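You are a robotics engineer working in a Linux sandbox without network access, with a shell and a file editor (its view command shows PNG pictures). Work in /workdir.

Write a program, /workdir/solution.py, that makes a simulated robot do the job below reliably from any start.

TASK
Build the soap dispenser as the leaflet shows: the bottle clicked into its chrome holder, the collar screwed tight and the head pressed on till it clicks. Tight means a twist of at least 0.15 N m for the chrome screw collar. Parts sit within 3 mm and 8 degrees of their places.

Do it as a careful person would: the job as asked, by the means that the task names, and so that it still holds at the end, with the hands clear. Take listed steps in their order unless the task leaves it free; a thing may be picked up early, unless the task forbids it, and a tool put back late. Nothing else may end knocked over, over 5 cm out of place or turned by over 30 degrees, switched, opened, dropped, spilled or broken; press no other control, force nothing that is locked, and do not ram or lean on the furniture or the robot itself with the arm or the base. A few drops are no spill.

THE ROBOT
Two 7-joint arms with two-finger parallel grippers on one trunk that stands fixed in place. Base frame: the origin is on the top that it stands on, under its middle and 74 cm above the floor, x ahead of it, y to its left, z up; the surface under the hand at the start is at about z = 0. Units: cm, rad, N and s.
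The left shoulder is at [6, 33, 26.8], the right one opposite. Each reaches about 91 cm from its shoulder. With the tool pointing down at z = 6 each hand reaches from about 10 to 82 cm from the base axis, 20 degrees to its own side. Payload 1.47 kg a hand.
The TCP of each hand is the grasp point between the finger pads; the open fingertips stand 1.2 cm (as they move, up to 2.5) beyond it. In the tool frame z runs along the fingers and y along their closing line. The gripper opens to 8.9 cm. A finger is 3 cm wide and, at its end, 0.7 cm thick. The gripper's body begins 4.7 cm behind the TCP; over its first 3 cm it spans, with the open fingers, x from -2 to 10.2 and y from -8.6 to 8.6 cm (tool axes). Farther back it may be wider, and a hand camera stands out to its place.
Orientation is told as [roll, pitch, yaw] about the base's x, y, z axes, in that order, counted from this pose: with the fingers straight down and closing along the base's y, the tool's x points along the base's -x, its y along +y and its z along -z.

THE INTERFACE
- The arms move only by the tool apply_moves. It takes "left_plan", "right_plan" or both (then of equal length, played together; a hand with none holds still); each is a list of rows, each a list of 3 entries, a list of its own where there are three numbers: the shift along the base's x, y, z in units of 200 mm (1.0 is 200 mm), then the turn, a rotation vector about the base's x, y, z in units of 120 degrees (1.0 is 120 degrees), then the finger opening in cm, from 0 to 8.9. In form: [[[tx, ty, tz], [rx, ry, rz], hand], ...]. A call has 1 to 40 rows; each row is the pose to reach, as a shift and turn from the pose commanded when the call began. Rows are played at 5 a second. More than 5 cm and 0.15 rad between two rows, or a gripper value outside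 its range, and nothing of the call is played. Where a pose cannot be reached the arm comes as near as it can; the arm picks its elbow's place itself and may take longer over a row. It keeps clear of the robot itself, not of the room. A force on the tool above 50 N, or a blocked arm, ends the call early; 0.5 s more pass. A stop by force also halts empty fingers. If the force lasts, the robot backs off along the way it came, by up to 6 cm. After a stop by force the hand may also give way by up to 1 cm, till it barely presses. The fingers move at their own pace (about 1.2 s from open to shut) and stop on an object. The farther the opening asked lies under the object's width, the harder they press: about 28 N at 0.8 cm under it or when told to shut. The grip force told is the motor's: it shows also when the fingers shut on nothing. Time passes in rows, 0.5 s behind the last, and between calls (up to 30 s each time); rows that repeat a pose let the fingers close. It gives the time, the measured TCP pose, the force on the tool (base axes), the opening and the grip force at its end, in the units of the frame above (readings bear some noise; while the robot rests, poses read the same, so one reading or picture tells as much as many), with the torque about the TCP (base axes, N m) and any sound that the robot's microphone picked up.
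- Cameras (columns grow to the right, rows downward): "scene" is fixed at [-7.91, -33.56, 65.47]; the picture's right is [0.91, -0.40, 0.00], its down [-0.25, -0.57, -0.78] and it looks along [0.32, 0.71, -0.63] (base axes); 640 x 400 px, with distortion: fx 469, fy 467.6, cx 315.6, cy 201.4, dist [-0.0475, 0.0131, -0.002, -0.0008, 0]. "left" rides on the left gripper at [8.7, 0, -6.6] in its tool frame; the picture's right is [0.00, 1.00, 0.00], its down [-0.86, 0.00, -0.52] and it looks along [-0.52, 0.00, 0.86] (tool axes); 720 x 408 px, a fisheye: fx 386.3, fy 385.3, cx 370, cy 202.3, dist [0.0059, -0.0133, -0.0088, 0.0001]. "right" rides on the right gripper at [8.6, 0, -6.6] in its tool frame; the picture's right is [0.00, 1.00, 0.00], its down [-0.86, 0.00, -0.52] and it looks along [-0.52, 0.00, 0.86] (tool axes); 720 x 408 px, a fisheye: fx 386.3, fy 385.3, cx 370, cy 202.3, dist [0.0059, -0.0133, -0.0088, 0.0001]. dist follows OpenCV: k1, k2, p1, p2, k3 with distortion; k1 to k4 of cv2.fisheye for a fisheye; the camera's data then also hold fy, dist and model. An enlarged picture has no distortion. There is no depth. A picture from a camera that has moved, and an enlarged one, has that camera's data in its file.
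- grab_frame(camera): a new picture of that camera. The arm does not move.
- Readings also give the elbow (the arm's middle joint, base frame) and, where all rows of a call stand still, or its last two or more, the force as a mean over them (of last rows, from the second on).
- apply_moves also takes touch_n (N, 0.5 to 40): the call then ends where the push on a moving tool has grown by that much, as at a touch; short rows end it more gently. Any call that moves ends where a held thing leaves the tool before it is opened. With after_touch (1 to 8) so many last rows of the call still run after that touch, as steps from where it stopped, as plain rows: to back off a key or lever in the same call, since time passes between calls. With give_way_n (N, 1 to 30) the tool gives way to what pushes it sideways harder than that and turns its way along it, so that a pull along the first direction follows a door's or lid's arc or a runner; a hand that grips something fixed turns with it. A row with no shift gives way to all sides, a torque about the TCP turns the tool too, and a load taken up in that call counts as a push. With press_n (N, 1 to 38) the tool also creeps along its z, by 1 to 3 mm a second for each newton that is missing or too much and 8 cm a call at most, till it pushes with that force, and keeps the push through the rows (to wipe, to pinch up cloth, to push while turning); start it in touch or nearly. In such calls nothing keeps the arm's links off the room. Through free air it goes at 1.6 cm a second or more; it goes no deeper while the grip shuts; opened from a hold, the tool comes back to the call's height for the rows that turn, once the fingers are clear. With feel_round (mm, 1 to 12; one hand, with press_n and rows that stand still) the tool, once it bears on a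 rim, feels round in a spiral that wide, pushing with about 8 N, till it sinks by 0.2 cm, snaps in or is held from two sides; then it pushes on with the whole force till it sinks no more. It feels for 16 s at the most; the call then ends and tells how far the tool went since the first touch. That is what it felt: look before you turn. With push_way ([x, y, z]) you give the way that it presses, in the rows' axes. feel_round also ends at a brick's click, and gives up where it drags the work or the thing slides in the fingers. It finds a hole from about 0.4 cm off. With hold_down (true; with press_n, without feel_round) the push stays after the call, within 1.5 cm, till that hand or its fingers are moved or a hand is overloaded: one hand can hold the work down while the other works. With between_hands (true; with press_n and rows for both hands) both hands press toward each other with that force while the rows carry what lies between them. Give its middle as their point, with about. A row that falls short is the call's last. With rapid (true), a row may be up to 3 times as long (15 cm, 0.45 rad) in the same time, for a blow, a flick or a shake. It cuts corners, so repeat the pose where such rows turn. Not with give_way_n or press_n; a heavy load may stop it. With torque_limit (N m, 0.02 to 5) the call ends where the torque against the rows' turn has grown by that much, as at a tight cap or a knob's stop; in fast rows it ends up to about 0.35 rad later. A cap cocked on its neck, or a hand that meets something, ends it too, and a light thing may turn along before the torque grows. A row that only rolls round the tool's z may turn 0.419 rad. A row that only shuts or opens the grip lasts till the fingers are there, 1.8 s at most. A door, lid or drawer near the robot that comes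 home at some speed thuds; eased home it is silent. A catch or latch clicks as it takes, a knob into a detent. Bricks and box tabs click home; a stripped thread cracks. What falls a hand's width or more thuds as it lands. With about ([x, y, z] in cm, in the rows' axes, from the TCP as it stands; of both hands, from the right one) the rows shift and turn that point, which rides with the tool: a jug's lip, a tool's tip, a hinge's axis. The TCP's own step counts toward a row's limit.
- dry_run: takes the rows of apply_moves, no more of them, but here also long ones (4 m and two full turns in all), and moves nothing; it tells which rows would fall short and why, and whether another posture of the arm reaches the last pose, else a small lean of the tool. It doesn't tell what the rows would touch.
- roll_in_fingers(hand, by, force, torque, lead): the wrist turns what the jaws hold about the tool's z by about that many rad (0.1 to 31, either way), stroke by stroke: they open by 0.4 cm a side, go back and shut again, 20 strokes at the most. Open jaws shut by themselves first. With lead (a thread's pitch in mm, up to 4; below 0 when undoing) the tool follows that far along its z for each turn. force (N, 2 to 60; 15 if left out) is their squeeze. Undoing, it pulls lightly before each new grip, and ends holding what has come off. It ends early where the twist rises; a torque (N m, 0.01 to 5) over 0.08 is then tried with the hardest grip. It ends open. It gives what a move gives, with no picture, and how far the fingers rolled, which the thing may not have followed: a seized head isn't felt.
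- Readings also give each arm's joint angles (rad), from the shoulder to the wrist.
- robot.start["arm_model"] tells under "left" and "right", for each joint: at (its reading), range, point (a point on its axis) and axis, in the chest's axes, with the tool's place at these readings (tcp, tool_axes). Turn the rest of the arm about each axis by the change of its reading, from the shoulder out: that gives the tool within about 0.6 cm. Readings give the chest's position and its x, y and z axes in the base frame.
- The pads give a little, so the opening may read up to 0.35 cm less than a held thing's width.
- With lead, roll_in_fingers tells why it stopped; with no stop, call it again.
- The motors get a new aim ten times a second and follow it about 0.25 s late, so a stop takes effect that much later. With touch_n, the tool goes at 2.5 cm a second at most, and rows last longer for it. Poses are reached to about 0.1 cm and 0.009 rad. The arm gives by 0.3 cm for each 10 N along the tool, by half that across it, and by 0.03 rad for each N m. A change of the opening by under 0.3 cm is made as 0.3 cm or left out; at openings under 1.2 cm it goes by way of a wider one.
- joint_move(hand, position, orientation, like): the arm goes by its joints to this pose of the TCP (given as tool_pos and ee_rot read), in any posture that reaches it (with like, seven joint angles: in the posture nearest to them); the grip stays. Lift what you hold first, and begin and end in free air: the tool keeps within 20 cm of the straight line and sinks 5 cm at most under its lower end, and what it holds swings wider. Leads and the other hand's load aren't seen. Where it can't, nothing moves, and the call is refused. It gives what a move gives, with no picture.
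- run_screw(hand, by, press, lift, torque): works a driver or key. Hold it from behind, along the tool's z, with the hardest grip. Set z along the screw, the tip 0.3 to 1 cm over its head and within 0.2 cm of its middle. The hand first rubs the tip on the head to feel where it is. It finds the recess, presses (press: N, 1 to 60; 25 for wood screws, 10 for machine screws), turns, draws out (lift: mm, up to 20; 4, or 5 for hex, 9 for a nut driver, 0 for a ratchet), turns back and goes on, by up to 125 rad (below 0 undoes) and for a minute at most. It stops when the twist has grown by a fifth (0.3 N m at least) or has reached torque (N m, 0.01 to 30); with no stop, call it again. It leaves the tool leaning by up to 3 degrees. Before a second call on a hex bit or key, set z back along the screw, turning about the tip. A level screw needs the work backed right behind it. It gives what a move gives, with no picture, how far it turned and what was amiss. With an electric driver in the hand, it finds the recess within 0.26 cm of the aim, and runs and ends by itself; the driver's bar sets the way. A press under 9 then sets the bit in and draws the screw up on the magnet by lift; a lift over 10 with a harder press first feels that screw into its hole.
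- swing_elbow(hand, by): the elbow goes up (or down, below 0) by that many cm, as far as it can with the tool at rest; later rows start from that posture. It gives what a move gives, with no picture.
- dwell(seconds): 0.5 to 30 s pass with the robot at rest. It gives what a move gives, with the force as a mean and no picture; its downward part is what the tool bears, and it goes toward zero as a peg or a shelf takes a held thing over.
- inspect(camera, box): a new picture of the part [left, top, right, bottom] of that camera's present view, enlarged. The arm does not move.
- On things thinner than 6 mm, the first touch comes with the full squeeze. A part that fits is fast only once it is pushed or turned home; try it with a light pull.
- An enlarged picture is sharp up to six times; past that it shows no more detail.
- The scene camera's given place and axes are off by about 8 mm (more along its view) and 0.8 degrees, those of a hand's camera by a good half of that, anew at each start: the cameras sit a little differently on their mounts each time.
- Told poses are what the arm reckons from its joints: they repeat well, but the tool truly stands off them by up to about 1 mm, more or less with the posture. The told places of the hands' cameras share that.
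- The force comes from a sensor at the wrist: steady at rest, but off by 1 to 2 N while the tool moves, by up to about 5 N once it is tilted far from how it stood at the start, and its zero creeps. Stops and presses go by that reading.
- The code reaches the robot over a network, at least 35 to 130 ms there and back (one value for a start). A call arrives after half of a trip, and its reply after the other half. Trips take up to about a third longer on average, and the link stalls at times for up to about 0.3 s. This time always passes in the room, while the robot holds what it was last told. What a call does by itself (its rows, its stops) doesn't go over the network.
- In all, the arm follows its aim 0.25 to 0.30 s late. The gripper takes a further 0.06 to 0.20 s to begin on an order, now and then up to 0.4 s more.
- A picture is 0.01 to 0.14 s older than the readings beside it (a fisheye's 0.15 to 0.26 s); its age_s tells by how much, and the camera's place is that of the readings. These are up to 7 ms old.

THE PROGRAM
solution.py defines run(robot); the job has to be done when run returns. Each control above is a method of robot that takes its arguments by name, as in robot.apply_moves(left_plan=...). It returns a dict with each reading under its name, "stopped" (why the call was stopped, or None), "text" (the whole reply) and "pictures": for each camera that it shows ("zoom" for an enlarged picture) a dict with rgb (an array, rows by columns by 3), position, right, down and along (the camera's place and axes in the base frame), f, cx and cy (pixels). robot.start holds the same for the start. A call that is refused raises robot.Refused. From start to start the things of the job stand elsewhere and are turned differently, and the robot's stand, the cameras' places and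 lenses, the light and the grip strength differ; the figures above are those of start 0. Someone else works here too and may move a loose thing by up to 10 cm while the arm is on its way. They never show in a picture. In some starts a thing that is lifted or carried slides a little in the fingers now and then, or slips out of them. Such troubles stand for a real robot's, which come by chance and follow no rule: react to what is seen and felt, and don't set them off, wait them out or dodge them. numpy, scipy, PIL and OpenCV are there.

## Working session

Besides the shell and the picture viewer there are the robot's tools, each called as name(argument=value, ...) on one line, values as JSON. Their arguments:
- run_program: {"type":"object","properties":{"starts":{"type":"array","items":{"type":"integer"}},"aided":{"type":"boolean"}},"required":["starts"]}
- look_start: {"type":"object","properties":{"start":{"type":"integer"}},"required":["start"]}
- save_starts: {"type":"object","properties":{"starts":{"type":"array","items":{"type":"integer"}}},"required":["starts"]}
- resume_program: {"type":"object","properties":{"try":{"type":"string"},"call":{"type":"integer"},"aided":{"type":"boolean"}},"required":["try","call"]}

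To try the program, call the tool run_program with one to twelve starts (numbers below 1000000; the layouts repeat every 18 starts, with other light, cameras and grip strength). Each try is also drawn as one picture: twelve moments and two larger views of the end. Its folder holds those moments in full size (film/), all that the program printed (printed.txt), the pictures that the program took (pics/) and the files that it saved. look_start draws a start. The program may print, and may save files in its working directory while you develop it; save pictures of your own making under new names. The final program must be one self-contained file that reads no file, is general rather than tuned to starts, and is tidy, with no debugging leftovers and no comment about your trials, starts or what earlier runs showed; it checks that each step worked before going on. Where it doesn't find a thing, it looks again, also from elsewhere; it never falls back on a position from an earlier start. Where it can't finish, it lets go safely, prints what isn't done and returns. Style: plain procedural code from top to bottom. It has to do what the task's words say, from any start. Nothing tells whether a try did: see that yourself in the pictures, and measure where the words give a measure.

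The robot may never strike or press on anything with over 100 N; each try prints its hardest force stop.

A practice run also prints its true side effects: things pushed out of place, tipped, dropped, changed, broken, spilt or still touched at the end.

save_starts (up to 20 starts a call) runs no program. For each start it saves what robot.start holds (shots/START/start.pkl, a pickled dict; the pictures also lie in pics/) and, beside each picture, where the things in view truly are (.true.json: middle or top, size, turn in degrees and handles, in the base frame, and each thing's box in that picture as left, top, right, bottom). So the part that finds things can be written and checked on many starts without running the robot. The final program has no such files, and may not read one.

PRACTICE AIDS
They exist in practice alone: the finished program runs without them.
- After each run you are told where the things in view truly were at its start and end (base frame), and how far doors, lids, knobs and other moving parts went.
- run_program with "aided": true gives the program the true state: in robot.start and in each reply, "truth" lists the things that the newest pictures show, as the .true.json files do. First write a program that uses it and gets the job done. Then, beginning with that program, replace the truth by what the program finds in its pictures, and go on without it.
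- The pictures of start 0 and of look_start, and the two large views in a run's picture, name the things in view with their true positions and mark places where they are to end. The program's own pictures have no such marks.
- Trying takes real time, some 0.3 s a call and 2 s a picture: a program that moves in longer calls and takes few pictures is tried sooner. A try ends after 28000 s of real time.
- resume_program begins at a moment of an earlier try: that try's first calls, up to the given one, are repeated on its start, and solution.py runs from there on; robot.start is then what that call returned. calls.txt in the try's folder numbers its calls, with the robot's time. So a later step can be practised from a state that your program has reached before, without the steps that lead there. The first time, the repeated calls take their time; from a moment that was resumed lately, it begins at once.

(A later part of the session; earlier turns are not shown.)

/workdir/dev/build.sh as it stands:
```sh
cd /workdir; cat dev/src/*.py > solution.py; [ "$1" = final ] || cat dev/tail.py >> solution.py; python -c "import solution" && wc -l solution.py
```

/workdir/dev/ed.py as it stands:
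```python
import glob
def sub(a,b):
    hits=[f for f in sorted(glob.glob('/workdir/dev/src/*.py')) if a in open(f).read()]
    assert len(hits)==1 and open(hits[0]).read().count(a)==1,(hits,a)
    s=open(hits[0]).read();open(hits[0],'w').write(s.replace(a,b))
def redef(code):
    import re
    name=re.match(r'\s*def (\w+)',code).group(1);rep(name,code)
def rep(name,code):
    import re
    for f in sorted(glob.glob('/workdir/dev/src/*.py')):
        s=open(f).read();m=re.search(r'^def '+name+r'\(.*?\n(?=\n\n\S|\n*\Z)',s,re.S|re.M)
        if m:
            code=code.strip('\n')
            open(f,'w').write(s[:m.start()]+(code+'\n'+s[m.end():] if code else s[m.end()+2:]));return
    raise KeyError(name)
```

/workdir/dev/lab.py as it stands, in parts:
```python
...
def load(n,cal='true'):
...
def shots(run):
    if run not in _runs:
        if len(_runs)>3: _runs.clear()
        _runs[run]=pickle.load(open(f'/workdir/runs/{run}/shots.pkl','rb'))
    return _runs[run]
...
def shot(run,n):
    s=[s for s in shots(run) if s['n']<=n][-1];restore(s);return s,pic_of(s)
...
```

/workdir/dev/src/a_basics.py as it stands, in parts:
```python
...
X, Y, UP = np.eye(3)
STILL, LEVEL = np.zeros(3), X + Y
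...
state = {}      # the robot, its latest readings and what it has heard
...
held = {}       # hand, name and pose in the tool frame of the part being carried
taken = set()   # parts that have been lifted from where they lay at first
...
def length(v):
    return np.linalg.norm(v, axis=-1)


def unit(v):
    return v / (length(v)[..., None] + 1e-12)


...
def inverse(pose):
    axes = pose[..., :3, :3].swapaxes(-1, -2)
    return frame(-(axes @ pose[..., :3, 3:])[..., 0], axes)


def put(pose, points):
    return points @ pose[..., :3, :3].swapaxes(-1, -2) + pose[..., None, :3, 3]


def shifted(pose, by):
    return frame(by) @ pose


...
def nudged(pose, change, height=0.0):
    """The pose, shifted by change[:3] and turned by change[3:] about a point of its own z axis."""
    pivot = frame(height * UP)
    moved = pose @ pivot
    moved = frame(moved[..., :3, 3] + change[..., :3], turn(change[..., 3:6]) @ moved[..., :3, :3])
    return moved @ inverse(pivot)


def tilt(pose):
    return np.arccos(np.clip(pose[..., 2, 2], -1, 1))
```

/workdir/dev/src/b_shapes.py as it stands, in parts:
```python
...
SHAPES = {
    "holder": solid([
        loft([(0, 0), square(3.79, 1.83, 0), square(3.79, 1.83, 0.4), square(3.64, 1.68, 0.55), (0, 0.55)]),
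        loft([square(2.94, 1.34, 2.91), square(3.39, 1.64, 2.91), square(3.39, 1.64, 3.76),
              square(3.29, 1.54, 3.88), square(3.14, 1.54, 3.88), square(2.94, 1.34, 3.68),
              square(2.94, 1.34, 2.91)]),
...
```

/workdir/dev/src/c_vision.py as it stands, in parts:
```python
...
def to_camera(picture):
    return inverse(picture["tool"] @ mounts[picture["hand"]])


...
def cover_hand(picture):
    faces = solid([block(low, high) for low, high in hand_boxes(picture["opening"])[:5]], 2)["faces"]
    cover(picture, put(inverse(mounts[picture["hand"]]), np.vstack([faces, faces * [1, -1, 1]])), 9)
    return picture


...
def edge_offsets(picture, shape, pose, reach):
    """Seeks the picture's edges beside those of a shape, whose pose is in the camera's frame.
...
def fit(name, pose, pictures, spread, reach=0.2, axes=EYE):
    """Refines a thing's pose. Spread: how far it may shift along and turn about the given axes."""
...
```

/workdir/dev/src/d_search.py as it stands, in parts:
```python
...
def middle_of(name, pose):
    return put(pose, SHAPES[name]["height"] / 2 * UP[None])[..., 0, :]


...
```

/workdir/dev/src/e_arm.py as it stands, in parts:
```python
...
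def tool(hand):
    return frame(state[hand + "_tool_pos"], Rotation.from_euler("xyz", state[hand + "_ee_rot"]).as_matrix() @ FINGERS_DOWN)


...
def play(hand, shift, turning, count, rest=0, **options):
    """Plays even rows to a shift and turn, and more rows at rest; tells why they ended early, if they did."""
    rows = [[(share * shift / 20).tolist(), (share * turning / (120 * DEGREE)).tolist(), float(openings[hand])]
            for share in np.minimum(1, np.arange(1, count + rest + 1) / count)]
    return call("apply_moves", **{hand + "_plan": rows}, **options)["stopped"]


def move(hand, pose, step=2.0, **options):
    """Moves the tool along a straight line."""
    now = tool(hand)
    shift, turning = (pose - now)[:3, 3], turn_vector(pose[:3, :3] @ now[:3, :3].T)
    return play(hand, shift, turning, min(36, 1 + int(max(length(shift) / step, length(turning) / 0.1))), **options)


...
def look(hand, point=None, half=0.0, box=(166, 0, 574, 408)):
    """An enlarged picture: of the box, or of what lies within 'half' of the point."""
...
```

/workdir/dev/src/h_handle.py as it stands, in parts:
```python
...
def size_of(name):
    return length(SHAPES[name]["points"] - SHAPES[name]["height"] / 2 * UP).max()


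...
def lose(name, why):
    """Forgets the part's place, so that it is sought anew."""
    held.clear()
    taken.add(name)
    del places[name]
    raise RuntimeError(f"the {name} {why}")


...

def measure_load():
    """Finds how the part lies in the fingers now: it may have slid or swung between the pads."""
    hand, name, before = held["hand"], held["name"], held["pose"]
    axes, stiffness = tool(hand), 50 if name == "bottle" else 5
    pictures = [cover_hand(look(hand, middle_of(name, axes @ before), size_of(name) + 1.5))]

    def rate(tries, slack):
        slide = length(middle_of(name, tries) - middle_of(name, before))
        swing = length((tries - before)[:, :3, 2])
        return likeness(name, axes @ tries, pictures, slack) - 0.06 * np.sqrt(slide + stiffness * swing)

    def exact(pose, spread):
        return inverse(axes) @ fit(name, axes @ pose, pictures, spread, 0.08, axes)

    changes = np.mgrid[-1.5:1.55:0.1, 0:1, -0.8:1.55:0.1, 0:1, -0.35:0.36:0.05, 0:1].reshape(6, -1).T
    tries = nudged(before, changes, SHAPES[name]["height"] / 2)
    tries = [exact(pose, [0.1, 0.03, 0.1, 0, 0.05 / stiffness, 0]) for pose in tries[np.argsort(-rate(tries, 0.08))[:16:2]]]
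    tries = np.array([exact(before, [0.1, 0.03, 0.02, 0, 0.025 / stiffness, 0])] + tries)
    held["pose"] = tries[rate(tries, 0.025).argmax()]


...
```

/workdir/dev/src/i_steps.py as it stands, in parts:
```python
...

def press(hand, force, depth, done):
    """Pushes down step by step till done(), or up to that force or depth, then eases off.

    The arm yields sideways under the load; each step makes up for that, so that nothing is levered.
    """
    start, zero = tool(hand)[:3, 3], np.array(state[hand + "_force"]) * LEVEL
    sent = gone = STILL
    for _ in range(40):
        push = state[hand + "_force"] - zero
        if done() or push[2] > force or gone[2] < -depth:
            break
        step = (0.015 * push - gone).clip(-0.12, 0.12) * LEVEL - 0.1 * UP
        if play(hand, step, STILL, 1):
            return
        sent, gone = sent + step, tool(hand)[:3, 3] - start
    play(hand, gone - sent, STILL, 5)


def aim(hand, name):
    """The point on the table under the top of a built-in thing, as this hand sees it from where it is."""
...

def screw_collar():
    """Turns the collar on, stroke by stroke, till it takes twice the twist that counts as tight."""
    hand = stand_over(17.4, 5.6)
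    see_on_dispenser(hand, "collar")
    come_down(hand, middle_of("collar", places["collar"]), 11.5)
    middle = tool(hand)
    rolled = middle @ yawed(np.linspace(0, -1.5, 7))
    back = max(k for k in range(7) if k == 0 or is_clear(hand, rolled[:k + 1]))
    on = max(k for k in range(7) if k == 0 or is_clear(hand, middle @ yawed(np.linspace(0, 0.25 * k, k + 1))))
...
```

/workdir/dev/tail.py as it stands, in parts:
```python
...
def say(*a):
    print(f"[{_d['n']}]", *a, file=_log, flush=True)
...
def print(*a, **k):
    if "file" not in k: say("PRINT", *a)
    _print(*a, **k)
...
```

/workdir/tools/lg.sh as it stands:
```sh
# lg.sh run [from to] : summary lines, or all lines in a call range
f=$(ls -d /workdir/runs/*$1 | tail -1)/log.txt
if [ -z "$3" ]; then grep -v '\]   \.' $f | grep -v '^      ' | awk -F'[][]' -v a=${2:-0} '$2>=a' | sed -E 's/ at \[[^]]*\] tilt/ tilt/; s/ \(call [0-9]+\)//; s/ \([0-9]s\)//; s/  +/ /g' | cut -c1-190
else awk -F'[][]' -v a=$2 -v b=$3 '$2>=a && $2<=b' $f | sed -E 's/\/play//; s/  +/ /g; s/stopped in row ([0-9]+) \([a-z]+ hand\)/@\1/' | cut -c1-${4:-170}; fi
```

```bash
cd /workdir; bash tools/lg.sh 032_start13 580 700 170
```

```text
[587] . begin/press l [30.23, -19.28, 21.25] F [-0.8, 0.7, 3.5] Mz 0.01 o 3.1 17.2 
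[588] . begin/press l [30.23, -19.29, 21.25] F [-0.7, 1.0, 4.1] Mz 0.0 o 3.1 18.0 
[589] . begin/press l [30.24, -19.27, 21.26] F [-0.8, 1.7, 5.7] Mz 0.01 o 3.1 17.8 
[590] . begin/press l [30.23, -19.25, 21.25] F [-0.3, 0.1, 6.8] Mz 0.01 o 3.1 17.8 
[591] . begin/press l [30.22, -19.26, 21.25] F [-0.4, 1.1, 8.5] Mz 0.0 o 3.1 17.9 
[592] . begin/press l [30.24, -19.29, 21.24] F [-0.7, 0.8, 3.2] Mz 0.01 o 3.1 17.1 
[593] . let_go/grip l [30.22, -19.23, 21.16] F [-0.2, 0.4, 0.4] Mz 0.01 o 3.64 0.1 
[594] . let_go/grip l [30.21, -19.23, 21.15] F [-0.3, 0.5, 0.4] Mz 0.01 o 4.18 0.1 
[595] . glide/move l [30.2, -19.26, 25.34] F [-0.3, 0.4, 0.5] Mz 0.0 o 4.18 0.0 
[596] . go/park/travel l [32.03, 19.14, 42.01] F [-0.2, 0.0, 0.3] Mz -0.02 o 4.18 0.0 
[597] . go/park/travel l [25.95, 45.01, 44.98] F [-0.2, 0.4, -0.1] Mz -0.02 o 4.18 0.1 
[598] . go/grip r [26.01, -45.0, 45.01] F [-0.1, 0.4, -0.2] Mz 0.0 o 0.0 22.8 
[599] . go/go_to_any/travel r [29.91, -19.12, 26.36] F [0.1, -0.6, 0.4] Mz 0.01 o 0.0 22.2 
[602] . glide/move r [23.93, -21.14, 26.35] F [-0.9, 0.1, 0.2] Mz -0.01 o 0.0 22.5 
[603] see_on_dispenser score [0.53] head at [ 28.37 -19.21 18.51] tilt 0.8 | TRUE [28.4, -19.1, 18.6] tilt 0 yaw -90.0 (call 603) err [-0.03 -0.11 -0.09] (1s)
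[604] . glide/move r [30.04, -19.23, 26.35] F [-0.1, 0.1, 0.3] Mz 0.0 o 0.0 23.1 
[605] . come_down/move r [29.95, -19.19, 23.84] F [-0.6, 0.5, 0.0] Mz 0.01 o 0.0 22.4 {'touch_n': 4} 
[606] . come_down/move r [29.95, -19.19, 23.12] F [-0.1, 0.2, 0.2] Mz 0.0 o 0.0 22.7 {'touch_n': 4} 
[607] . come_down/move r [29.99, -19.11, 22.83] F [-0.4, 0.1, 0.4] Mz 0.0 o 0.0 22.6 {'touch_n': 4} 
[608] . begin/move r [30.06, -19.13, 22.39] F [0.0, 0.2, 0.6] Mz 0.01 o 0.0 22.3 {'touch_n': 2} @7: TOUCH as 
[609] . begin/press r [30.08, -19.12, 22.38] F [0.1, 0.2, 2.3] Mz 0.01 o 0.0 21.4 
[610] . begin/press r [30.09, -19.16, 22.37] F [0.5, 0.5, 4.1] Mz 0.0 o 0.0 22.0 
[611] . begin/press r [30.06, -19.08, 22.36] F [-0.2, -0.6, 5.9] Mz 0.0 o 0.0 22.3 
[612] . begin/press r [30.1, -19.13, 22.34] F [-0.4, -0.2, 7.7] Mz 0.01 o 0.0 22.1 
[613] . begin/press r [30.08, -19.12, 22.34] F [0.1, -0.1, 7.7] Mz 0.01 o 0.0 22.2 
[614] . begin/press r [30.08, -19.15, 22.31] F [0.1, -0.3, 9.3] Mz 0.0 o 0.0 21.6 
[615] . begin/press r [30.02, -19.11, 22.09] F [0.1, -0.1, 8.5] Mz 0.0 o 0.0 21.4 
[616] . begin/press r [30.07, -19.12, 22.07] F [-0.6, -0.1, 9.9] Mz 0.01 o 0.0 21.9 
[617] . begin/press r [30.06, -19.15, 22.06] F [0.0, 0.3, 11.1] Mz 0.0 o 0.0 22.0 
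[618] . begin/press r [30.1, -19.1, 22.03] F [-1.0, -0.3, 12.6] Mz 0.0 o 0.0 22.4 
[619] . begin/press r [30.11, -19.12, 22.01] F [-0.6, -0.1, 13.1] Mz 0.01 o 0.0 21.9 
[620] . begin/press r [30.06, -19.08, 21.98] F [-0.1, -0.2, 14.3] Mz -0.01 o 0.0 22.5 
[621] . begin/press r [30.07, -19.17, 21.95] F [-0.4, -0.1, 16.0] Mz -0.01 o 0.0 22.1 
[622] . begin/press r [30.05, -19.12, 21.94] F [0.5, 0.2, 15.7] Mz -0.01 o 0.0 22.0 
[623] . begin/press r [30.05, -19.2, 21.6] F [-0.2, 0.5, 12.0] Mz 0.01 o 0.0 22.0 HEARD snap
[624] . begin/press r [30.01, -19.07, 21.54] F [-0.4, 0.2, 13.5] Mz 0.01 o 0.0 22.1 
[625] . begin/press r [30.04, -19.11, 21.52] F [-0.3, 0.0, 14.3] Mz 0.02 o 0.0 21.8 
[626] . begin/press r [30.12, -19.1, 21.5] F [-0.4, 0.0, 15.8] Mz 0.01 o 0.0 21.6 
[627] . begin/press r [30.09, -19.1, 21.49] F [-0.3, 0.1, 17.4] Mz 0.01 o 0.0 22.0 
[628] . begin/press r [30.08, -19.17, 21.49] F [0.1, 0.3, 18.9] Mz 0.01 o 0.0 21.4 
[629] . begin/press r [30.12, -19.13, 21.48] F [-0.4, 0.4, 20.7] Mz 0.01 o 0.0 21.9 
[630] . begin/press r [30.05, -19.1, 21.46] F [0.0, 0.3, 22.7] Mz 0.01 o 0.0 22.1 
[631] . begin/press r [30.11, -19.11, 21.46] F [-0.5, 0.2, 24.3] Mz 0.01 o 0.0 22.0 
[632] . begin/press r [30.11, -19.12, 21.46] F [-0.6, 0.4, 24.3] Mz 0.01 o 0.0 22.3 
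[633] . begin/press r [30.07, -19.14, 21.45] F [-0.4, 0.2, 25.6] Mz 0.0 o 0.0 21.6 
[634] . begin/press r [30.0, -19.1, 21.45] F [-0.2, 0.0, 27.5] Mz 0.0 o 0.0 22.1 
[635] . begin/press r [30.1, -19.13, 21.43] F [-1.0, 0.0, 29.7] Mz 0.0 o 0.0 21.6 
[636] . begin/press r [30.13, -19.1, 21.43] F [-1.8, 0.0, 31.2] Mz 0.01 o 0.0 21.7 
[637] . begin/press r [30.06, -19.09, 21.42] F [-0.9, 0.0, 31.9] Mz 0.01 o 0.0 22.1 
[638] . begin/press r [30.06, -19.04, 21.41] F [-0.9, -0.1, 33.8] Mz 0.01 o 0.0 22.0 
[639] . begin/press r [30.07, -19.15, 21.39] F [-1.0, 0.5, 35.3] Mz 0.01 o 0.0 22.5 
[640] . begin/press r [30.07, -19.16, 21.39] F [-1.0, 0.4, 37.0] Mz 0.01 o 0.0 22.2 
[641] . begin/press r [30.03, -19.12, 21.39] F [-1.2, 0.1, 39.3] Mz 0.0 o 0.0 21.9 
[642] . begin/press r [30.03, -19.09, 21.53] F [-0.2, 0.4, 3.5] Mz 0.01 o 0.0 21.7 
[643] . glide/move r [29.95, -19.19, 26.2] F [-0.4, 0.2, -0.2] Mz 0.0 o 0.0 23.1 
[646] . glide/move r [23.93, -23.24, 26.16] F [-0.2, 0.0, 0.1] Mz 0.01 o 0.0 22.8 
[647] see_on_dispenser score [0.45] head at [ 28.2 -19.11 17.32] tilt 0.3 | TRUE [28.3, -19.0, 17.7] tilt 0 yaw -90.0 (call 647) err [-0.1 -0.11 -0.38] (1s)
[647] Traceback (most recent call last):
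[647] END cpu 3 real 929
```

```bash
cd /workdir; cat > /tmp/e.py <<'E'
exec(open('/workdir/dev/ed.py').read())
redef('''def press(hand, force, depth, done):
    """Pushes down step by step till done(), or up to that force or depth, then eases off.

    The arm yields sideways under the load. Each step makes up for that, so that nothing is levered,
    and gives way only to a clear push from the side, as that of a chamfer.
    """
    start, zero = tool(hand)[:3, 3], state[hand + "_force"] * LEVEL
    sent = gone = aside = STILL
    for _ in range(60):
        push = state[hand + "_force"] - zero
        if done() or push[2] > force or gone[2] < -depth:
            break
        aside = aside + unit(push * LEVEL) * np.clip(0.04 * (length(push[:2]) - 0.8 - 0.08 * push[2]), 0, 0.1)
        step = (aside + 0.015 * push - gone).clip(-0.15, 0.15) * LEVEL - min(0.2, force / 40) * UP
        if play(hand, step, STILL, 1):
            return
        sent, gone = sent + step, tool(hand)[:3, 3] - start
    play(hand, gone - sent, STILL, 5)
''')
redef('''def note_load():
    """Notes how the part lies in the fingers, and as the shape "load" those of its edges that show there."""
    hand, name = held["hand"], held["name"]
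    picture = load_picture()
    pose = fit(name, tool(hand) @ held["pose"], [picture], [0.05, 0.05, 0.01, 0, 0, 0.02], 0.12)
    held["pose"], pose = inverse(tool(hand)) @ pose, to_camera(picture) @ pose
    points, normal, offset, weight = edge_offsets(picture, SHAPES[name], pose, 0.15)
    points[:, :2] += unit(normal) * (offset / length(normal) * points[:, 2] / picture["f"])[:, None]
    plain = weight >= min(0.6, np.median(weight))
    points, tangents = put(inverse(pose), points[plain]), unit(normal[plain] @ [Y, -X]) @ pose[:3, :3]
    rays = points - inverse(pose)[:3, 3]
    SHAPES["load"] = dict(SHAPES[name], faces=np.zeros((0, 4, 3)), normals=np.zeros((0, 3)), points=points,
                          tangents=tangents, one=-rays, other=rays, sharp=True, sketches={})


def measure_load():
    """Finds how the part lies in the fingers now: it may have slid or swung between the pads."""
    name, before, axes = held["name"], held["pose"], tool(held["hand"])
    pictures, stiffness = [load_picture()], 50 if name in ("bottle", "ball") else 10

    def rate(tries, slack):
        slide = length(middle_of(name, tries) - middle_of(name, before))
        swing = length((tries - before)[:, :3, 2])
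        return likeness("load", axes @ tries, pictures, slack) - 0.1 * np.sqrt(slide + stiffness * swing)

    changes = np.mgrid[-1.5:1.55:0.1, 0:1, -0.8:1.55:0.1, 0:1, -0.35:0.36:0.05, 0:1].reshape(6, -1).T
    tries = nudged(before, changes, SHAPES[name]["height"] / 2)
    spread = [0.1, 0.03, 0.1, 0, 0.1 / stiffness, 0]
    tries = np.array([before] + [inverse(axes) @ fit("load", axes @ pose, pictures, spread, 0.08, axes)
                                 for pose in tries[np.argsort(-rate(tries, 0.08))[:16:2]]])
    held["pose"] = tries[rate(tries, 0.025).argmax()]
'''.replace('def note_load','def measure_load',1))
sub('''def measure_load():
    """Notes how''','''def load_picture():
    hand, name = held["hand"], held["name"]
    return cover_hand(look(hand, middle_of(name, tool(hand) @ held["pose"]), size_of(name) + 1.5))


def note_load():
    """Notes how''')
sub('''    taken.add(name)
    if move(hand''','''    taken.add(name)
    note_load()
    if move(hand''')
E
python /tmp/e.py
cat > /tmp/t.py <<'E'
exec(open('/workdir/dev/lab.py').read())
L=likeness
def likeness(*a):
    global last;last=L(*a);return last
for run in ('030_start8','030_start13','031_start13','031_start8','031_start10'):
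  prev=None
  for s in shots(run):
    if 'close_in' in s['who']: prev=None
    if 'measure_load' in s['who']:
        s,p=shot(run,s['n']);look=lambda *a:p;t=time.time();nm=held['name']
        if prev is None: b=held['pose'];note_load();last=np.array([len(SHAPES['load']['points'])])
        else: b=held['pose']=prev;measure_load()
        prev=held['pose'];T=p['tool']@held['pose'];tr=s['truth'][nm]
        print(run[-2:],s['n'],nm,last.round(2)[:5],'chg',(middle_of(nm,prev)-middle_of(nm,b)).round(2),'err',(middle_of(nm,T)-tr['centre']).round(2),np.degrees(tilt(T)).round(1),tr['tilt'])
E
python /tmp/t.py
```

```text
t8 54 bottle [211] chg [ 0.02  0.02 -0.01] err [-0.08 -0.06 -0.01] 89.8 90
t8 63 bottle [0.19 0.51 0.46 0.35 0.47] chg [-0.47 -0.    0.21] err [-0.08 -0.01 -0.14] 0.2 0
t8 155 bottle [0.46 0.51 0.48 0.47 0.46] chg [ 0.04 -0.01 -0.02] err [ 0.04  0.1  -0.08] 0.6 0
t8 247 bottle [0.38 0.52 0.42 0.43 0.43] chg [0.03 0.   0.03] err [ 0.03  0.05 -0.08] 6.8 7
t8 335 bottle [0.42 0.5  0.43 0.36 0.4 ] chg [ 0.01 -0.    0.03] err [-0.    0.09 -0.05] 6.4 7
t8 336 bottle [0.51 0.52 0.39 0.44 0.31] chg [0. 0. 0.] err [-0.    0.09 -0.05] 6.4 7
t8 337 bottle [0.51 0.52 0.38 0.44 0.3 ] chg [0. 0. 0.] err [-0.    0.09 -0.05] 6.4 7
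t8 338 bottle [0.51 0.52 0.39 0.47 0.3 ] chg [0. 0. 0.] err [-0.    0.09 -0.05] 6.4 7
t8 339 bottle [0.51 0.52 0.39 0.45 0.43] chg [0. 0. 0.] err [-0.    0.09 -0.05] 6.4 7
t8 340 bottle [0.52 0.52 0.47 0.43 0.4 ] chg [0. 0. 0.] err [-0.    0.09 -0.05] 6.4 7
t8 341 bottle [0.52 0.53 0.4  0.45 0.3 ] chg [0. 0. 0.] err [-0.    0.09 -0.05] 6.4 7
t8 342 bottle [0.51 0.52 0.35 0.46 0.32] chg [0. 0. 0.] err [-0.    0.09 -0.05] 6.4 7
t8 343 bottle [0.51 0.52 0.43 0.46 0.3 ] chg [0. 0. 0.] err [-0.    0.09 -0.05] 6.4 7
t8 344 bottle [0.51 0.52 0.36 0.39 0.31] chg [0. 0. 0.] err [-0.    0.09 -0.05] 6.4 7
t8 345 bottle [0.51 0.53 0.39 0.43 0.31] chg [-0. -0. -0.] err [-0.01  0.09 -0.05] 6.5 7
13 55 bottle [222] chg [ 0.04 -0.   -0.02] err [-0.05 -0.01  0.06] 90.1 90
13 64 bottle [0.62 0.62 0.61 0.46 0.44] chg [0. 0. 0.] err [ 0.01  0.02 -0.04] 0.2 0
13 162 seal [292] chg [ 0.08  0.   -0.01] err [-0.02 -0.06 -0.02] 0.2 0
13 170 seal [0.5  0.5  0.5  0.43 0.45] chg [0. 0. 0.] err [-0.01  0.01  0.04] 0.5 0
13 231 chamber [325] chg [0.05 0.01 0.01] err [-0.15  0.01  0.03] 83.0 83
13 240 chamber [0.54 0.54 0.54 0.39 0.53] chg [0. 0. 0.] err [ 0.01 -0.01  0.05] 0.4 1
13 55 bottle [222] chg [ 0.03 -0.01 -0.03] err [-0.02 -0.03  0.01] 90.0 90
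13 64 bottle [0.65 0.64 0.48 0.38 0.52] chg [0. 0. 0.] err [ 0.06  0.02 -0.02] 0.1 0
13 154 seal [292] chg [ 0.06  0.   -0.  ] err [ 0.03 -0.05  0.04] 0.0 0
13 163 seal [0.55 0.55 0.55 0.52 0.55] chg [0. 0. 0.] err [-0.02 -0.06 -0.03] 0.3 0
13 214 chamber [334] chg [ 0.06 -0.    0.02] err [-0.04 -0.05  0.04] 82.9 83
13 223 chamber [0.55 0.55 0.56 0.34 0.56] chg [ 0.01 -0.   -0.01] err [ 0.07 -0.07  0.14] 0.3 0
13 275 ball [43] chg [0.02 0.01 0.  ] err [ 0.02 -0.04  0.03] 0.5 1
13 283 ball [0.5  0.5  0.49 0.43 0.49] chg [0. 0. 0.] err [-0.02 -0.02 -0.01] 0.1 0
13 321 spring [97] chg [-0.01  0.02  0.  ] err [-0.    0.05 -0.05] 0.0 0
13 322 spring [0.63 0.63 0.63 0.5  0.55] chg [0. 0. 0.] err [-0.    0.05 -0.05] 0.0 0
13 326 spring [0.58 0.58 0.57 0.5  0.45] chg [0. 0. 0.] err [-0.06  0.02 -0.07] 8.7 9
13 355 spring [102] chg [0.03 0.01 0.  ] err [ 0.05 -0.05 -0.12] 0.6 1
13 364 spring [0.58 0.58 0.56 0.53 0.48] chg [0. 0. 0.] err [ 0.    0.01 -0.05] 5.9 6
13 400 piston [208] chg [0.03 0.02 0.01] err [-0.01  0.02 -0.03] 0.1 1
13 408 piston [0.5  0.5  0.49 0.49 0.4 ] chg [0. 0. 0.] err [-0.03  0.   -0.01] 0.3 0
13 452 collar [374] chg [ 0.11 -0.    0.02] err [-0.03  0.04  0.01] 0.4 0
13 460 collar [0.49 0.49 0.49 0.45 0.48] chg [0. 0. 0.] err [-0.06 -0.05 -0.04] 0.5 1
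13 574 head [275] chg [0.06 0.   0.02] err [0.03 1.62 0.04] 0.0 0
13 582 head [0.43 0.43 0.43 0.36 0.37] chg [0. 0. 0.] err [ 1.65 -0.03  0.03] 0.2 0
t8 88 bottle [221] chg [ 0.02 -0.01 -0.01] err [-0.05  0.04 -0.03] 89.7 90
t8 99 bottle [0.62 0.63 0.45 0.42 0.62] chg [0. 0. 0.] err [-0.04  0.06  0.04] 0.2 0
t8 151 seal [283] chg [ 0.1  -0.    0.01] err [-0.04  0.04 -0.08] 0.0 0
t8 159 seal [0.47 0.55 0.54 0.48 0.52] chg [-0.01  0.   -0.01] err [ 0.05 -0.02 -0.02] 0.2 0
t8 209 chamber [268] chg [ 0.07 -0.01  0.03] err [0.11 0.02 0.15] 82.8 82
t8 217 chamber [0.4  0.44 0.47 0.48 0.49] chg [-0.03 -0.    0.07] err [ 0.08 -0.09 -0.1 ] 0.7 2
t8 268 ball [46] chg [ 0.02 -0.    0.  ] err [-0.04  0.   -0.07] 0.4 7
t8 276 ball [0.51 0.51 0.49 0.45 0.37] chg [0. 0. 0.] err [-0.02 -0.03 -0.02] 0.3 7
10 110 bottle [209] chg [ 0.02  0.02 -0.01] err [ 0.01 -0.02  0.5 ] 89.9 89
10 118 bottle [0.15 0.27 0.28 0.31 0.3 ] chg [-0.25  0.01  0.89] err [0.05 0.51 0.16] 0.1 3
10 170 seal [286] chg [ 0.06  0.01 -0.  ] err [-0.08  0.02 -0.01] 0.6 0
10 179 seal [0.55 0.55 0.55 0.5  0.55] chg [0. 0. 0.] err [0.03 0.04 0.02] 0.2 0
10 245 chamber [307] chg [ 0.05 -0.02  0.  ] err [ 0.07 -0.02  0.08] 83.2 83
10 254 chamber [0.56 0.56 0.56 0.56 0.56] chg [0. 0. 0.] err [ 0.1   0.05 -0.03] 0.6 1
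10 355 ball [33] chg [-0.04 -0.01 -0.01] err [-0.05  0.36 -1.03] 0.2 29
10 356 ball [0.38 0.34 0.41 0.4  0.26] chg [0. 0. 0.] err [-0.05  0.36 -1.03] 0.2 29
10 357 ball [0.39 0.37 0.39 0.4  0.31] chg [0. 0. 0.] err [-0.05  0.36 -1.03] 0.2 29
```

```bash
cd /workdir; cat > /tmp/c.py <<'E'
hand="left"
base=tool(hand)
for ax in (1,0):
  for d in (0.65,0.4,0.25,0.1,0,-0.1,-0.25,-0.4,-0.65)[(1-ax):9-(1-ax)]:
    move(hand,shifted(tool(hand),0.7*UP))
    p=shifted(base,d*unit(base[:3,ax]*LEVEL))
    move(hand,shifted(p,0.5*UP))
    s=move(hand,shifted(p,-0.2*UP),0.08,touch_n=2)
    a=tool(hand)[:3,3]-base[:3,3];f=state[hand+"_force"]
    press(hand,3,0.5,lambda:False)
    b=tool(hand)[:3,3]-base[:3,3]
    say("PROBE",ax,d,bool(s),(a*LEVEL)@base[:3,:2],round(a[2],2),f,(b*LEVEL)@base[:3,:2],round(b[2],2),state[hand+"_force"],state["sounds"][5:])
return True
E
python tools/res.py 031_start13 586 /tmp/c.py
```

```text
1753 solution.py
state of call 582 ['run', 'run', 'build_in', 'put_in', 'measure_load'] ['bottle', 'seal', 'chamber', 'ball', 'spring', 'piston', 'collar'] head
```

resume_program(try="031_start13", call=586, aided=true)

```text
start 13: the program ran to its end; ended at 861 s after 112 calls; force stops 0; side effects: dp head is still touched; picture: runs/033_start13/film.png
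truly, at the start (base frame, cm): blue neck seal middle [45.0, -19.1, 0.5], turned 166.0 degrees; white pump chamber middle [40.9, -53.8, 1.0], turned 88.0 degrees; steel valve ball middle [29.6, -32.0, 2.5], turned -90.0 degrees; steel pump spring middle [15.5, -16.1, 1.3], turned 60.0 degrees; green pump piston middle [34.2, -34.8, 4.2], turned -90.0 degrees; frosted square bottle middle [43.9, -32.4, 2.9], turned -80.0 degrees; chrome screw collar middle [37.5, 12.3, 1.7], turned 46.0 degrees; chrome pump head middle [20.0, -35.8, 1.4], turned -1.0 degrees; leaflet middle [63.2, -11.5, 13.3], turned -86.0 degrees; pump parts board middle [32.0, -39.0, 4.4], turned -90.0 degrees; wash bag middle [48.4, -71.8, 6.3], turned 6.0 degrees; wash bag middle [48.5, 34.1, 6.3], turned -6.0 degrees
truly, at the end (base frame, cm): green pump piston middle [30.0, -19.0, 14.0], turned -51.0 degrees; frosted square bottle middle [30.0, -19.0, 6.2], turned 86.0 degrees; chrome screw collar middle [30.0, -19.0, 12.0], turned -9.0 degrees; chrome pump head middle [28.7, -19.3, 18.8], turned -89.0 degrees; pump parts board middle [32.0, -39.0, 4.4], turned -90.0 degrees; leaflet middle [63.2, -11.5, 13.3], turned -86.0 degrees
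```

```bash
cd /workdir; bash tools/lg.sh 033_start13
```

```text
[593] PROBE 1 0.65 True [-0. 0.6] 0.15 [-0.5, 0.5, 0.9] [0.03 0.59] 0.14 [-0.4, 0.3, 1.1] ['snap', 'pop']
[600] PROBE 1 0.4 True [-0.04 0.44] 0.14 [-0.2, 0.6, 1.1] [-0.04 0.41] 0.14 [-0.3, 0.3, 1.1] ['snap', 'pop']
[607] PROBE 1 0.25 True [-0.01 0.18] -0.02 [-0.4, 0.3, 0.9] [-0.03 0.18] -0.02 [-0.3, 0.2, 1.0] ['snap', 'pop']
[614] PROBE 1 0.1 True [-0.05 0.12] -0.01 [-0.5, 0.1, 0.9] [-0.05 0.12] -0.03 [-0.6, 0.1, 1.2] ['snap', 'pop']
[621] PROBE 1 0 True [-0.06 0.01] -0.02 [-0.5, 0.8, 0.6] [-0.04 0. ] -0.04 [-0.5, 0.2, 1.3] ['snap', 'pop']
[628] PROBE 1 -0.1 True [ 0.05 -0.12] 0.02 [-0.3, 0.7, 0.3] [ 0.07 -0.12] 0.0 [-0.3, 0.2, 0.9] ['snap', 'pop']
[635] PROBE 1 -0.25 True [-0.04 -0.25] 0.12 [-0.5, 0.7, 0.7] [-0.04 -0.3 ] 0.12 [-0.5, 0.3, 0.7] ['snap', 'pop']
[642] PROBE 1 -0.4 True [-0.03 -0.41] 0.12 [-0.5, 0.7, 0.8] [-0.02 -0.42] 0.12 [-0.1, 0.4, 1.0] ['snap', 'pop']
[649] PROBE 1 -0.65 True [-0.02 -0.63] 0.13 [-0.5, 0.3, 0.6] [-0.04 -0.65] 0.13 [-0.5, 0.3, 1.0] ['snap', 'pop']
[656] PROBE 0 0.4 True [ 0.34 -0. ] 0.13 [-0.5, 0.6, 0.7] [ 0.33 -0.01] 0.13 [-0.4, 0.3, 1.1] ['snap', 'pop']
[663] PROBE 0 0.25 True [ 0.2 -0.06] 0.02 [-0.3, 0.5, 0.7] [0.2 0.02] -0.03 [-0.4, 0.6, 0.9] ['snap', 'pop']
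[670] PROBE 0 0.1 True [0.04 0.05] -0.01 [-0.6, 0.3, 0.8] [0.05 0.03] -0.08 [-0.7, 0.1, 1.2] ['snap', 'pop']
[677] PROBE 0 0 True [0. 0.] -0.03 [-0.6, 0.5, 0.1] [-0.02 -0.02] -0.04 [-0.6, 0.2, 0.7] ['snap', 'pop']
[684] PROBE 0 -0.1 True [-0.18 -0.03] 0.03 [-0.3, 0.2, 0.3] [-0.15 -0.01] 0.0 [-0.2, 0.5, 1.0] ['snap', 'pop']
[691] PROBE 0 -0.25 True [-0.28 0.01] 0.13 [-0.5, 0.3, 0.7] [-0.3 0. ] 0.13 [-0.5, 0.0, 1.1] ['snap', 'pop']
[698] PROBE 0 -0.4 True [-0.43 0.04] 0.13 [-0.8, 0.4, 0.7] [-0.43 0.04] 0.13 [-0.6, 0.3, 1.2] ['snap', 'pop']
[698] Traceback (most recent call last):
[698] END cpu 1 real 383
```

```bash
cd /workdir; bash tools/lg.sh 031_start13 461 542 150 | sed -E 's/stopped in row//; s/screw_collar/sc/'
```

```text
[461] . lower/move l [29.79, -18.9, 21.71] F [-0.1, 0.3, -0.1] Mz -0.02 o 4.46 21.2 {'touch_n': 4} 
[462] . lower/move l [29.76, -18.88, 21.16] F [-0.2, 0.3, 0.3] Mz -0.01 o 4.46 21.6 {'touch_n': 4} 
[463] . lower/move l [29.79, -18.86, 20.67] F [-0.3, 0.0, -0.3] Mz 0.0 o 4.46 21.6 {'touch_n': 4} 
[464] . lower/move l [29.71, -18.96, 15.05] F [0.2, 0.0, 0.5] Mz -0.03 o 4.46 21.2 {'touch_n': 3} @33: TOUCH as 
[465] . lower/press l [29.71, -18.97, 15.05] F [-0.8, 1.7, 3.4] Mz 0.02 o 4.46 21.7 {'press_n': 3} 
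[466] . lower/press l [29.69, -18.95, 15.05] F [1.1, -0.1, 3.1] Mz -0.03 o 4.46 20.8 {'press_n': 3} 
[467] . lower/move l [29.66, -18.91, 15.46] F [0.2, 0.2, 0.0] Mz -0.02 o 4.46 21.1 
[468] . lower/move l [29.71, -18.81, 15.12] F [0.0, -0.3, 0.0] Mz -0.01 o 4.46 21.9 
[469] . lower/move l [29.76, -18.81, 15.01] F [0.7, 0.1, -0.1] Mz 0.0 o 4.46 21.8 {'touch_n': 3} @3: TOUCH as w 
[470] . lower/press l [29.83, -18.86, 14.94] F [1.6, -0.2, 2.8] Mz 0.01 o 4.46 22.1 {'press_n': 3} 
[471] . lower/press l [29.84, -18.86, 14.64] F [0.6, -0.5, 0.2] Mz -0.01 o 4.46 21.4 {'press_n': 3} 
[472] . lower/move l [29.82, -18.87, 15.27] F [-0.1, 0.3, -0.5] Mz -0.02 o 4.46 21.3 
[473] . lower/move l [29.81, -18.93, 14.91] F [0.9, 1.1, -0.3] Mz 0.01 o 4.46 21.5 
[474] . lower/move l [29.83, -18.92, 14.68] F [0.9, 0.8, -0.5] Mz -0.01 o 4.46 22.0 {'touch_n': 3} @5: TOUCH as w 
[475] . lower/press l [29.84, -18.86, 14.38] F [0.8, -0.2, -0.3] Mz -0.01 o 4.46 20.9 {'press_n': 3} 
[476] . lower/press l [29.88, -18.87, 13.96] F [1.3, 0.4, 0.1] Mz -0.01 o 4.46 21.5 {'press_n': 3} 
[476] lower collar True bottom [ 29.92 -18.93 11.05] (0s)
[477] . let_go/grip l [29.87, -18.87, 13.94] F [-0.1, 0.2, 0.2] Mz -0.02 o 5.0 0.0 
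[478] . let_go/grip l [29.87, -18.87, 13.94] F [-0.1, 0.3, -0.1] Mz -0.01 o 5.51 0.1 
[479] . glide/move l [29.74, -18.86, 24.35] F [-0.3, 0.2, 0.0] Mz -0.01 o 5.51 0.1 
[480] . go/park/travel l [45.53, 32.94, 38.76] F [-0.1, -0.2, -0.1] Mz 0.0 o 5.51 0.0 
[481] . go/park/travel l [26.02, 44.95, 44.98] F [-0.3, 0.2, 0.3] Mz 0.0 o 5.51 0.0 
[482] . go/grip r [25.97, -45.03, 44.98] F [-0.8, -0.2, -0.1] Mz -0.01 o 5.62 0.1 
[483] . go/go_to_any/travel r [29.93, -19.12, 23.74] F [-0.6, 0.0, -0.3] Mz 0.0 o 5.62 0.0 
[486] . glide/move r [23.92, -21.13, 23.7] F [-0.5, 0.0, -0.4] Mz -0.01 o 5.62 0.1 
[487] see_on_dispenser score [0.39] collar at [ 30. -19. 12.73] tilt 0.7 | TRUE [30.0, -19.0, 12.7] tilt 0 yaw 3.0 (call 487) err [-0. 0. 0.03] (1s)
[488] . glide/move r [30.0, -19.04, 23.79] F [-0.2, -0.2, -0.1] Mz 0.0 o 5.62 0.0 
[489] . come_down/move r [30.02, -18.95, 14.68] F [-0.1, 0.2, -0.1] Mz 0.01 o 5.62 0.1 {'touch_n': 4} 
[490] . come_down/move r [29.95, -19.04, 14.08] F [-0.6, -0.3, 0.3] Mz 0.0 o 5.62 0.0 {'touch_n': 4} 
[491] . come_down/move r [29.99, -19.01, 13.67] F [-0.9, -0.1, 0.1] Mz 0.0 o 5.62 0.1 {'touch_n': 4} 
[504] . sc/roll r [29.97, -19.01, 13.66] F [-0.1, 0.2, -0.2] Mz -0.01 o 5.62 0.0 
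[505] . sc/move r [30.02, -18.99, 13.74] F [-0.8, 0.0, -0.1] Mz 0.0 o 5.62 0.2 
[506] . sc/grip r [29.99, -19.01, 13.74] F [-0.7, 0.0, -0.2] Mz -0.01 o 4.57 21.3 
[507] . sc/roll r [30.0, -19.04, 13.58] F [-0.9, 0.2, 2.9] Mz 0.02 o 4.57 21.8 {'press_n': 4, 'torque_limit': 0.1} HEARD pop
[508] . sc/grip r [29.94, -19.07, 13.38] F [-0.7, 0.1, 0.0] Mz 0.0 o 5.54 0.1 HEARD snap
[509] . sc/roll r [29.91, -19.07, 13.39] F [-0.4, 0.2, 0.3] Mz 0.01 o 5.54 0.1 
[510] . sc/move r [30.03, -19.04, 13.67] F [-0.1, -0.1, -0.3] Mz -0.01 o 5.54 0.0 
[511] . sc/grip r [30.01, -19.05, 13.67] F [-0.9, -0.6, 0.0] Mz -0.01 o 4.54 21.2 
[512] . sc/roll r [29.97, -19.01, 13.51] F [1.8, -0.2, 3.4] Mz 0.02 o 4.54 21.1 {'press_n': 4, 'torque_limit': 0.1} 
[513] . sc/grip r [29.97, -19.01, 13.5] F [-0.4, 0.2, -0.6] Mz 0.0 o 5.65 0.0 
[514] . sc/roll r [29.87, -18.97, 13.33] F [-0.4, -0.1, 0.0] Mz 0.0 o 5.65 0.0 
[515] . sc/move r [29.96, -19.05, 13.68] F [-0.4, 0.0, -0.3] Mz 0.0 o 5.65 0.1 
[516] . sc/grip r [29.98, -19.04, 13.69] F [-0.3, 0.1, 0.2] Mz 0.01 o 4.54 21.2 
[517] . sc/roll r [29.97, -19.03, 13.52] F [1.0, 2.8, 1.8] Mz 0.02 o 4.54 21.7 {'press_n': 4, 'torque_limit': 0.1} 
[518] . sc/grip r [29.92, -19.06, 13.44] F [-0.2, -0.3, -0.3] Mz 0.0 o 5.54 0.0 
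[519] . sc/roll r [29.95, -19.07, 13.45] F [-0.8, -0.1, -0.2] Mz 0.0 o 5.54 0.0 
[520] . sc/move r [29.99, -18.97, 13.64] F [-0.2, 0.1, 0.0] Mz 0.0 o 5.54 0.1 
[521] . sc/grip r [29.97, -18.98, 13.65] F [-0.2, 0.1, 0.5] Mz -0.01 o 4.57 22.9 
[522] . sc/roll r [30.0, -19.06, 13.49] F [-1.3, 0.4, 3.3] Mz 0.02 o 4.57 23.1 {'press_n': 4, 'torque_limit': 0.1} 
[523] . sc/grip r [29.95, -19.09, 13.34] F [-0.3, 0.0, -0.3] Mz 0.0 o 5.54 0.1 
[524] . sc/roll r [29.95, -19.04, 13.37] F [-0.6, 0.1, 0.0] Mz 0.0 o 5.54 0.0 
[525] . sc/move r [29.96, -19.05, 13.66] F [-0.4, 0.4, 0.2] Mz -0.01 o 5.54 0.1 
[526] . sc/grip r [29.99, -19.03, 13.66] F [-0.1, 0.7, 0.3] Mz 0.01 o 4.46 21.5 
[527] . sc/roll r [29.97, -19.1, 13.61] F [-0.5, -0.9, 0.6] Mz -0.02 o 4.46 20.9 {'press_n': 4, 'torque_limit': 0.1} @6: the torque grew by 
[528] . sc/roll r [29.98, -19.02, 13.62] F [-1.3, -0.9, 1.1] Mz 0.0 o 4.46 20.3 
[529] . sc/roll r [29.98, -19.02, 13.62] F [-0.5, 0.3, 0.1] Mz 0.01 o 4.46 20.7 
[530] . sc/roll r [29.98, -19.02, 13.61] F [-0.4, -0.1, 0.0] Mz 0.0 o 4.46 20.7 
[531] . sc/roll r [29.96, -19.01, 13.62] F [-0.7, -0.2, 0.2] Mz 0.02 o 4.46 20.7 
[532] . sc/roll r [29.96, -19.04, 13.61] F [-0.9, 0.0, 0.0] Mz 0.0 o 4.46 21.2 
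[533] . sc/roll r [29.96, -19.06, 13.61] F [-0.6, -0.6, 0.3] Mz 0.04 o 4.46 20.0 
[534] . sc/roll r [29.98, -19.04, 13.63] F [-0.9, -2.1, 1.3] Mz 0.07 o 4.46 20.6 
[535] . sc/roll r [29.97, -19.06, 13.62] F [-1.1, -3.2, 1.5] Mz 0.51 o 4.46 21.1 
[536] . sc/grip r [29.97, -19.05, 13.62] F [-0.5, 0.6, 0.1] Mz 0.0 o 5.62 0.0 HEARD snap
[537] . sc/roll r [29.96, -19.05, 13.59] F [-0.2, 0.3, 0.1] Mz 0.0 o 5.62 0.1 
[538] . glide/move r [30.02, -18.98, 23.74] F [0.2, -0.1, -0.3] Mz 0.0 o 5.62 0.0 
[541] . glide/move r [24.0, -21.01, 23.74] F [-0.1, 0.2, -0.1] Mz -0.01 o 5.62 0.1 
[542] see_on_dispenser score [0.43] collar at [ 29.96 -19.04 11.93] tilt 0.5 | TRUE [30.0, -19.0, 12.0] tilt 0 yaw -9.0 (call 542) err [-0.04 -0.04 -0
[542] build_in ===== collar DONE t=681.9 real=989 sounds ['snap', 'pop', 'snap', 'pop', 'snap'] (7s)
```

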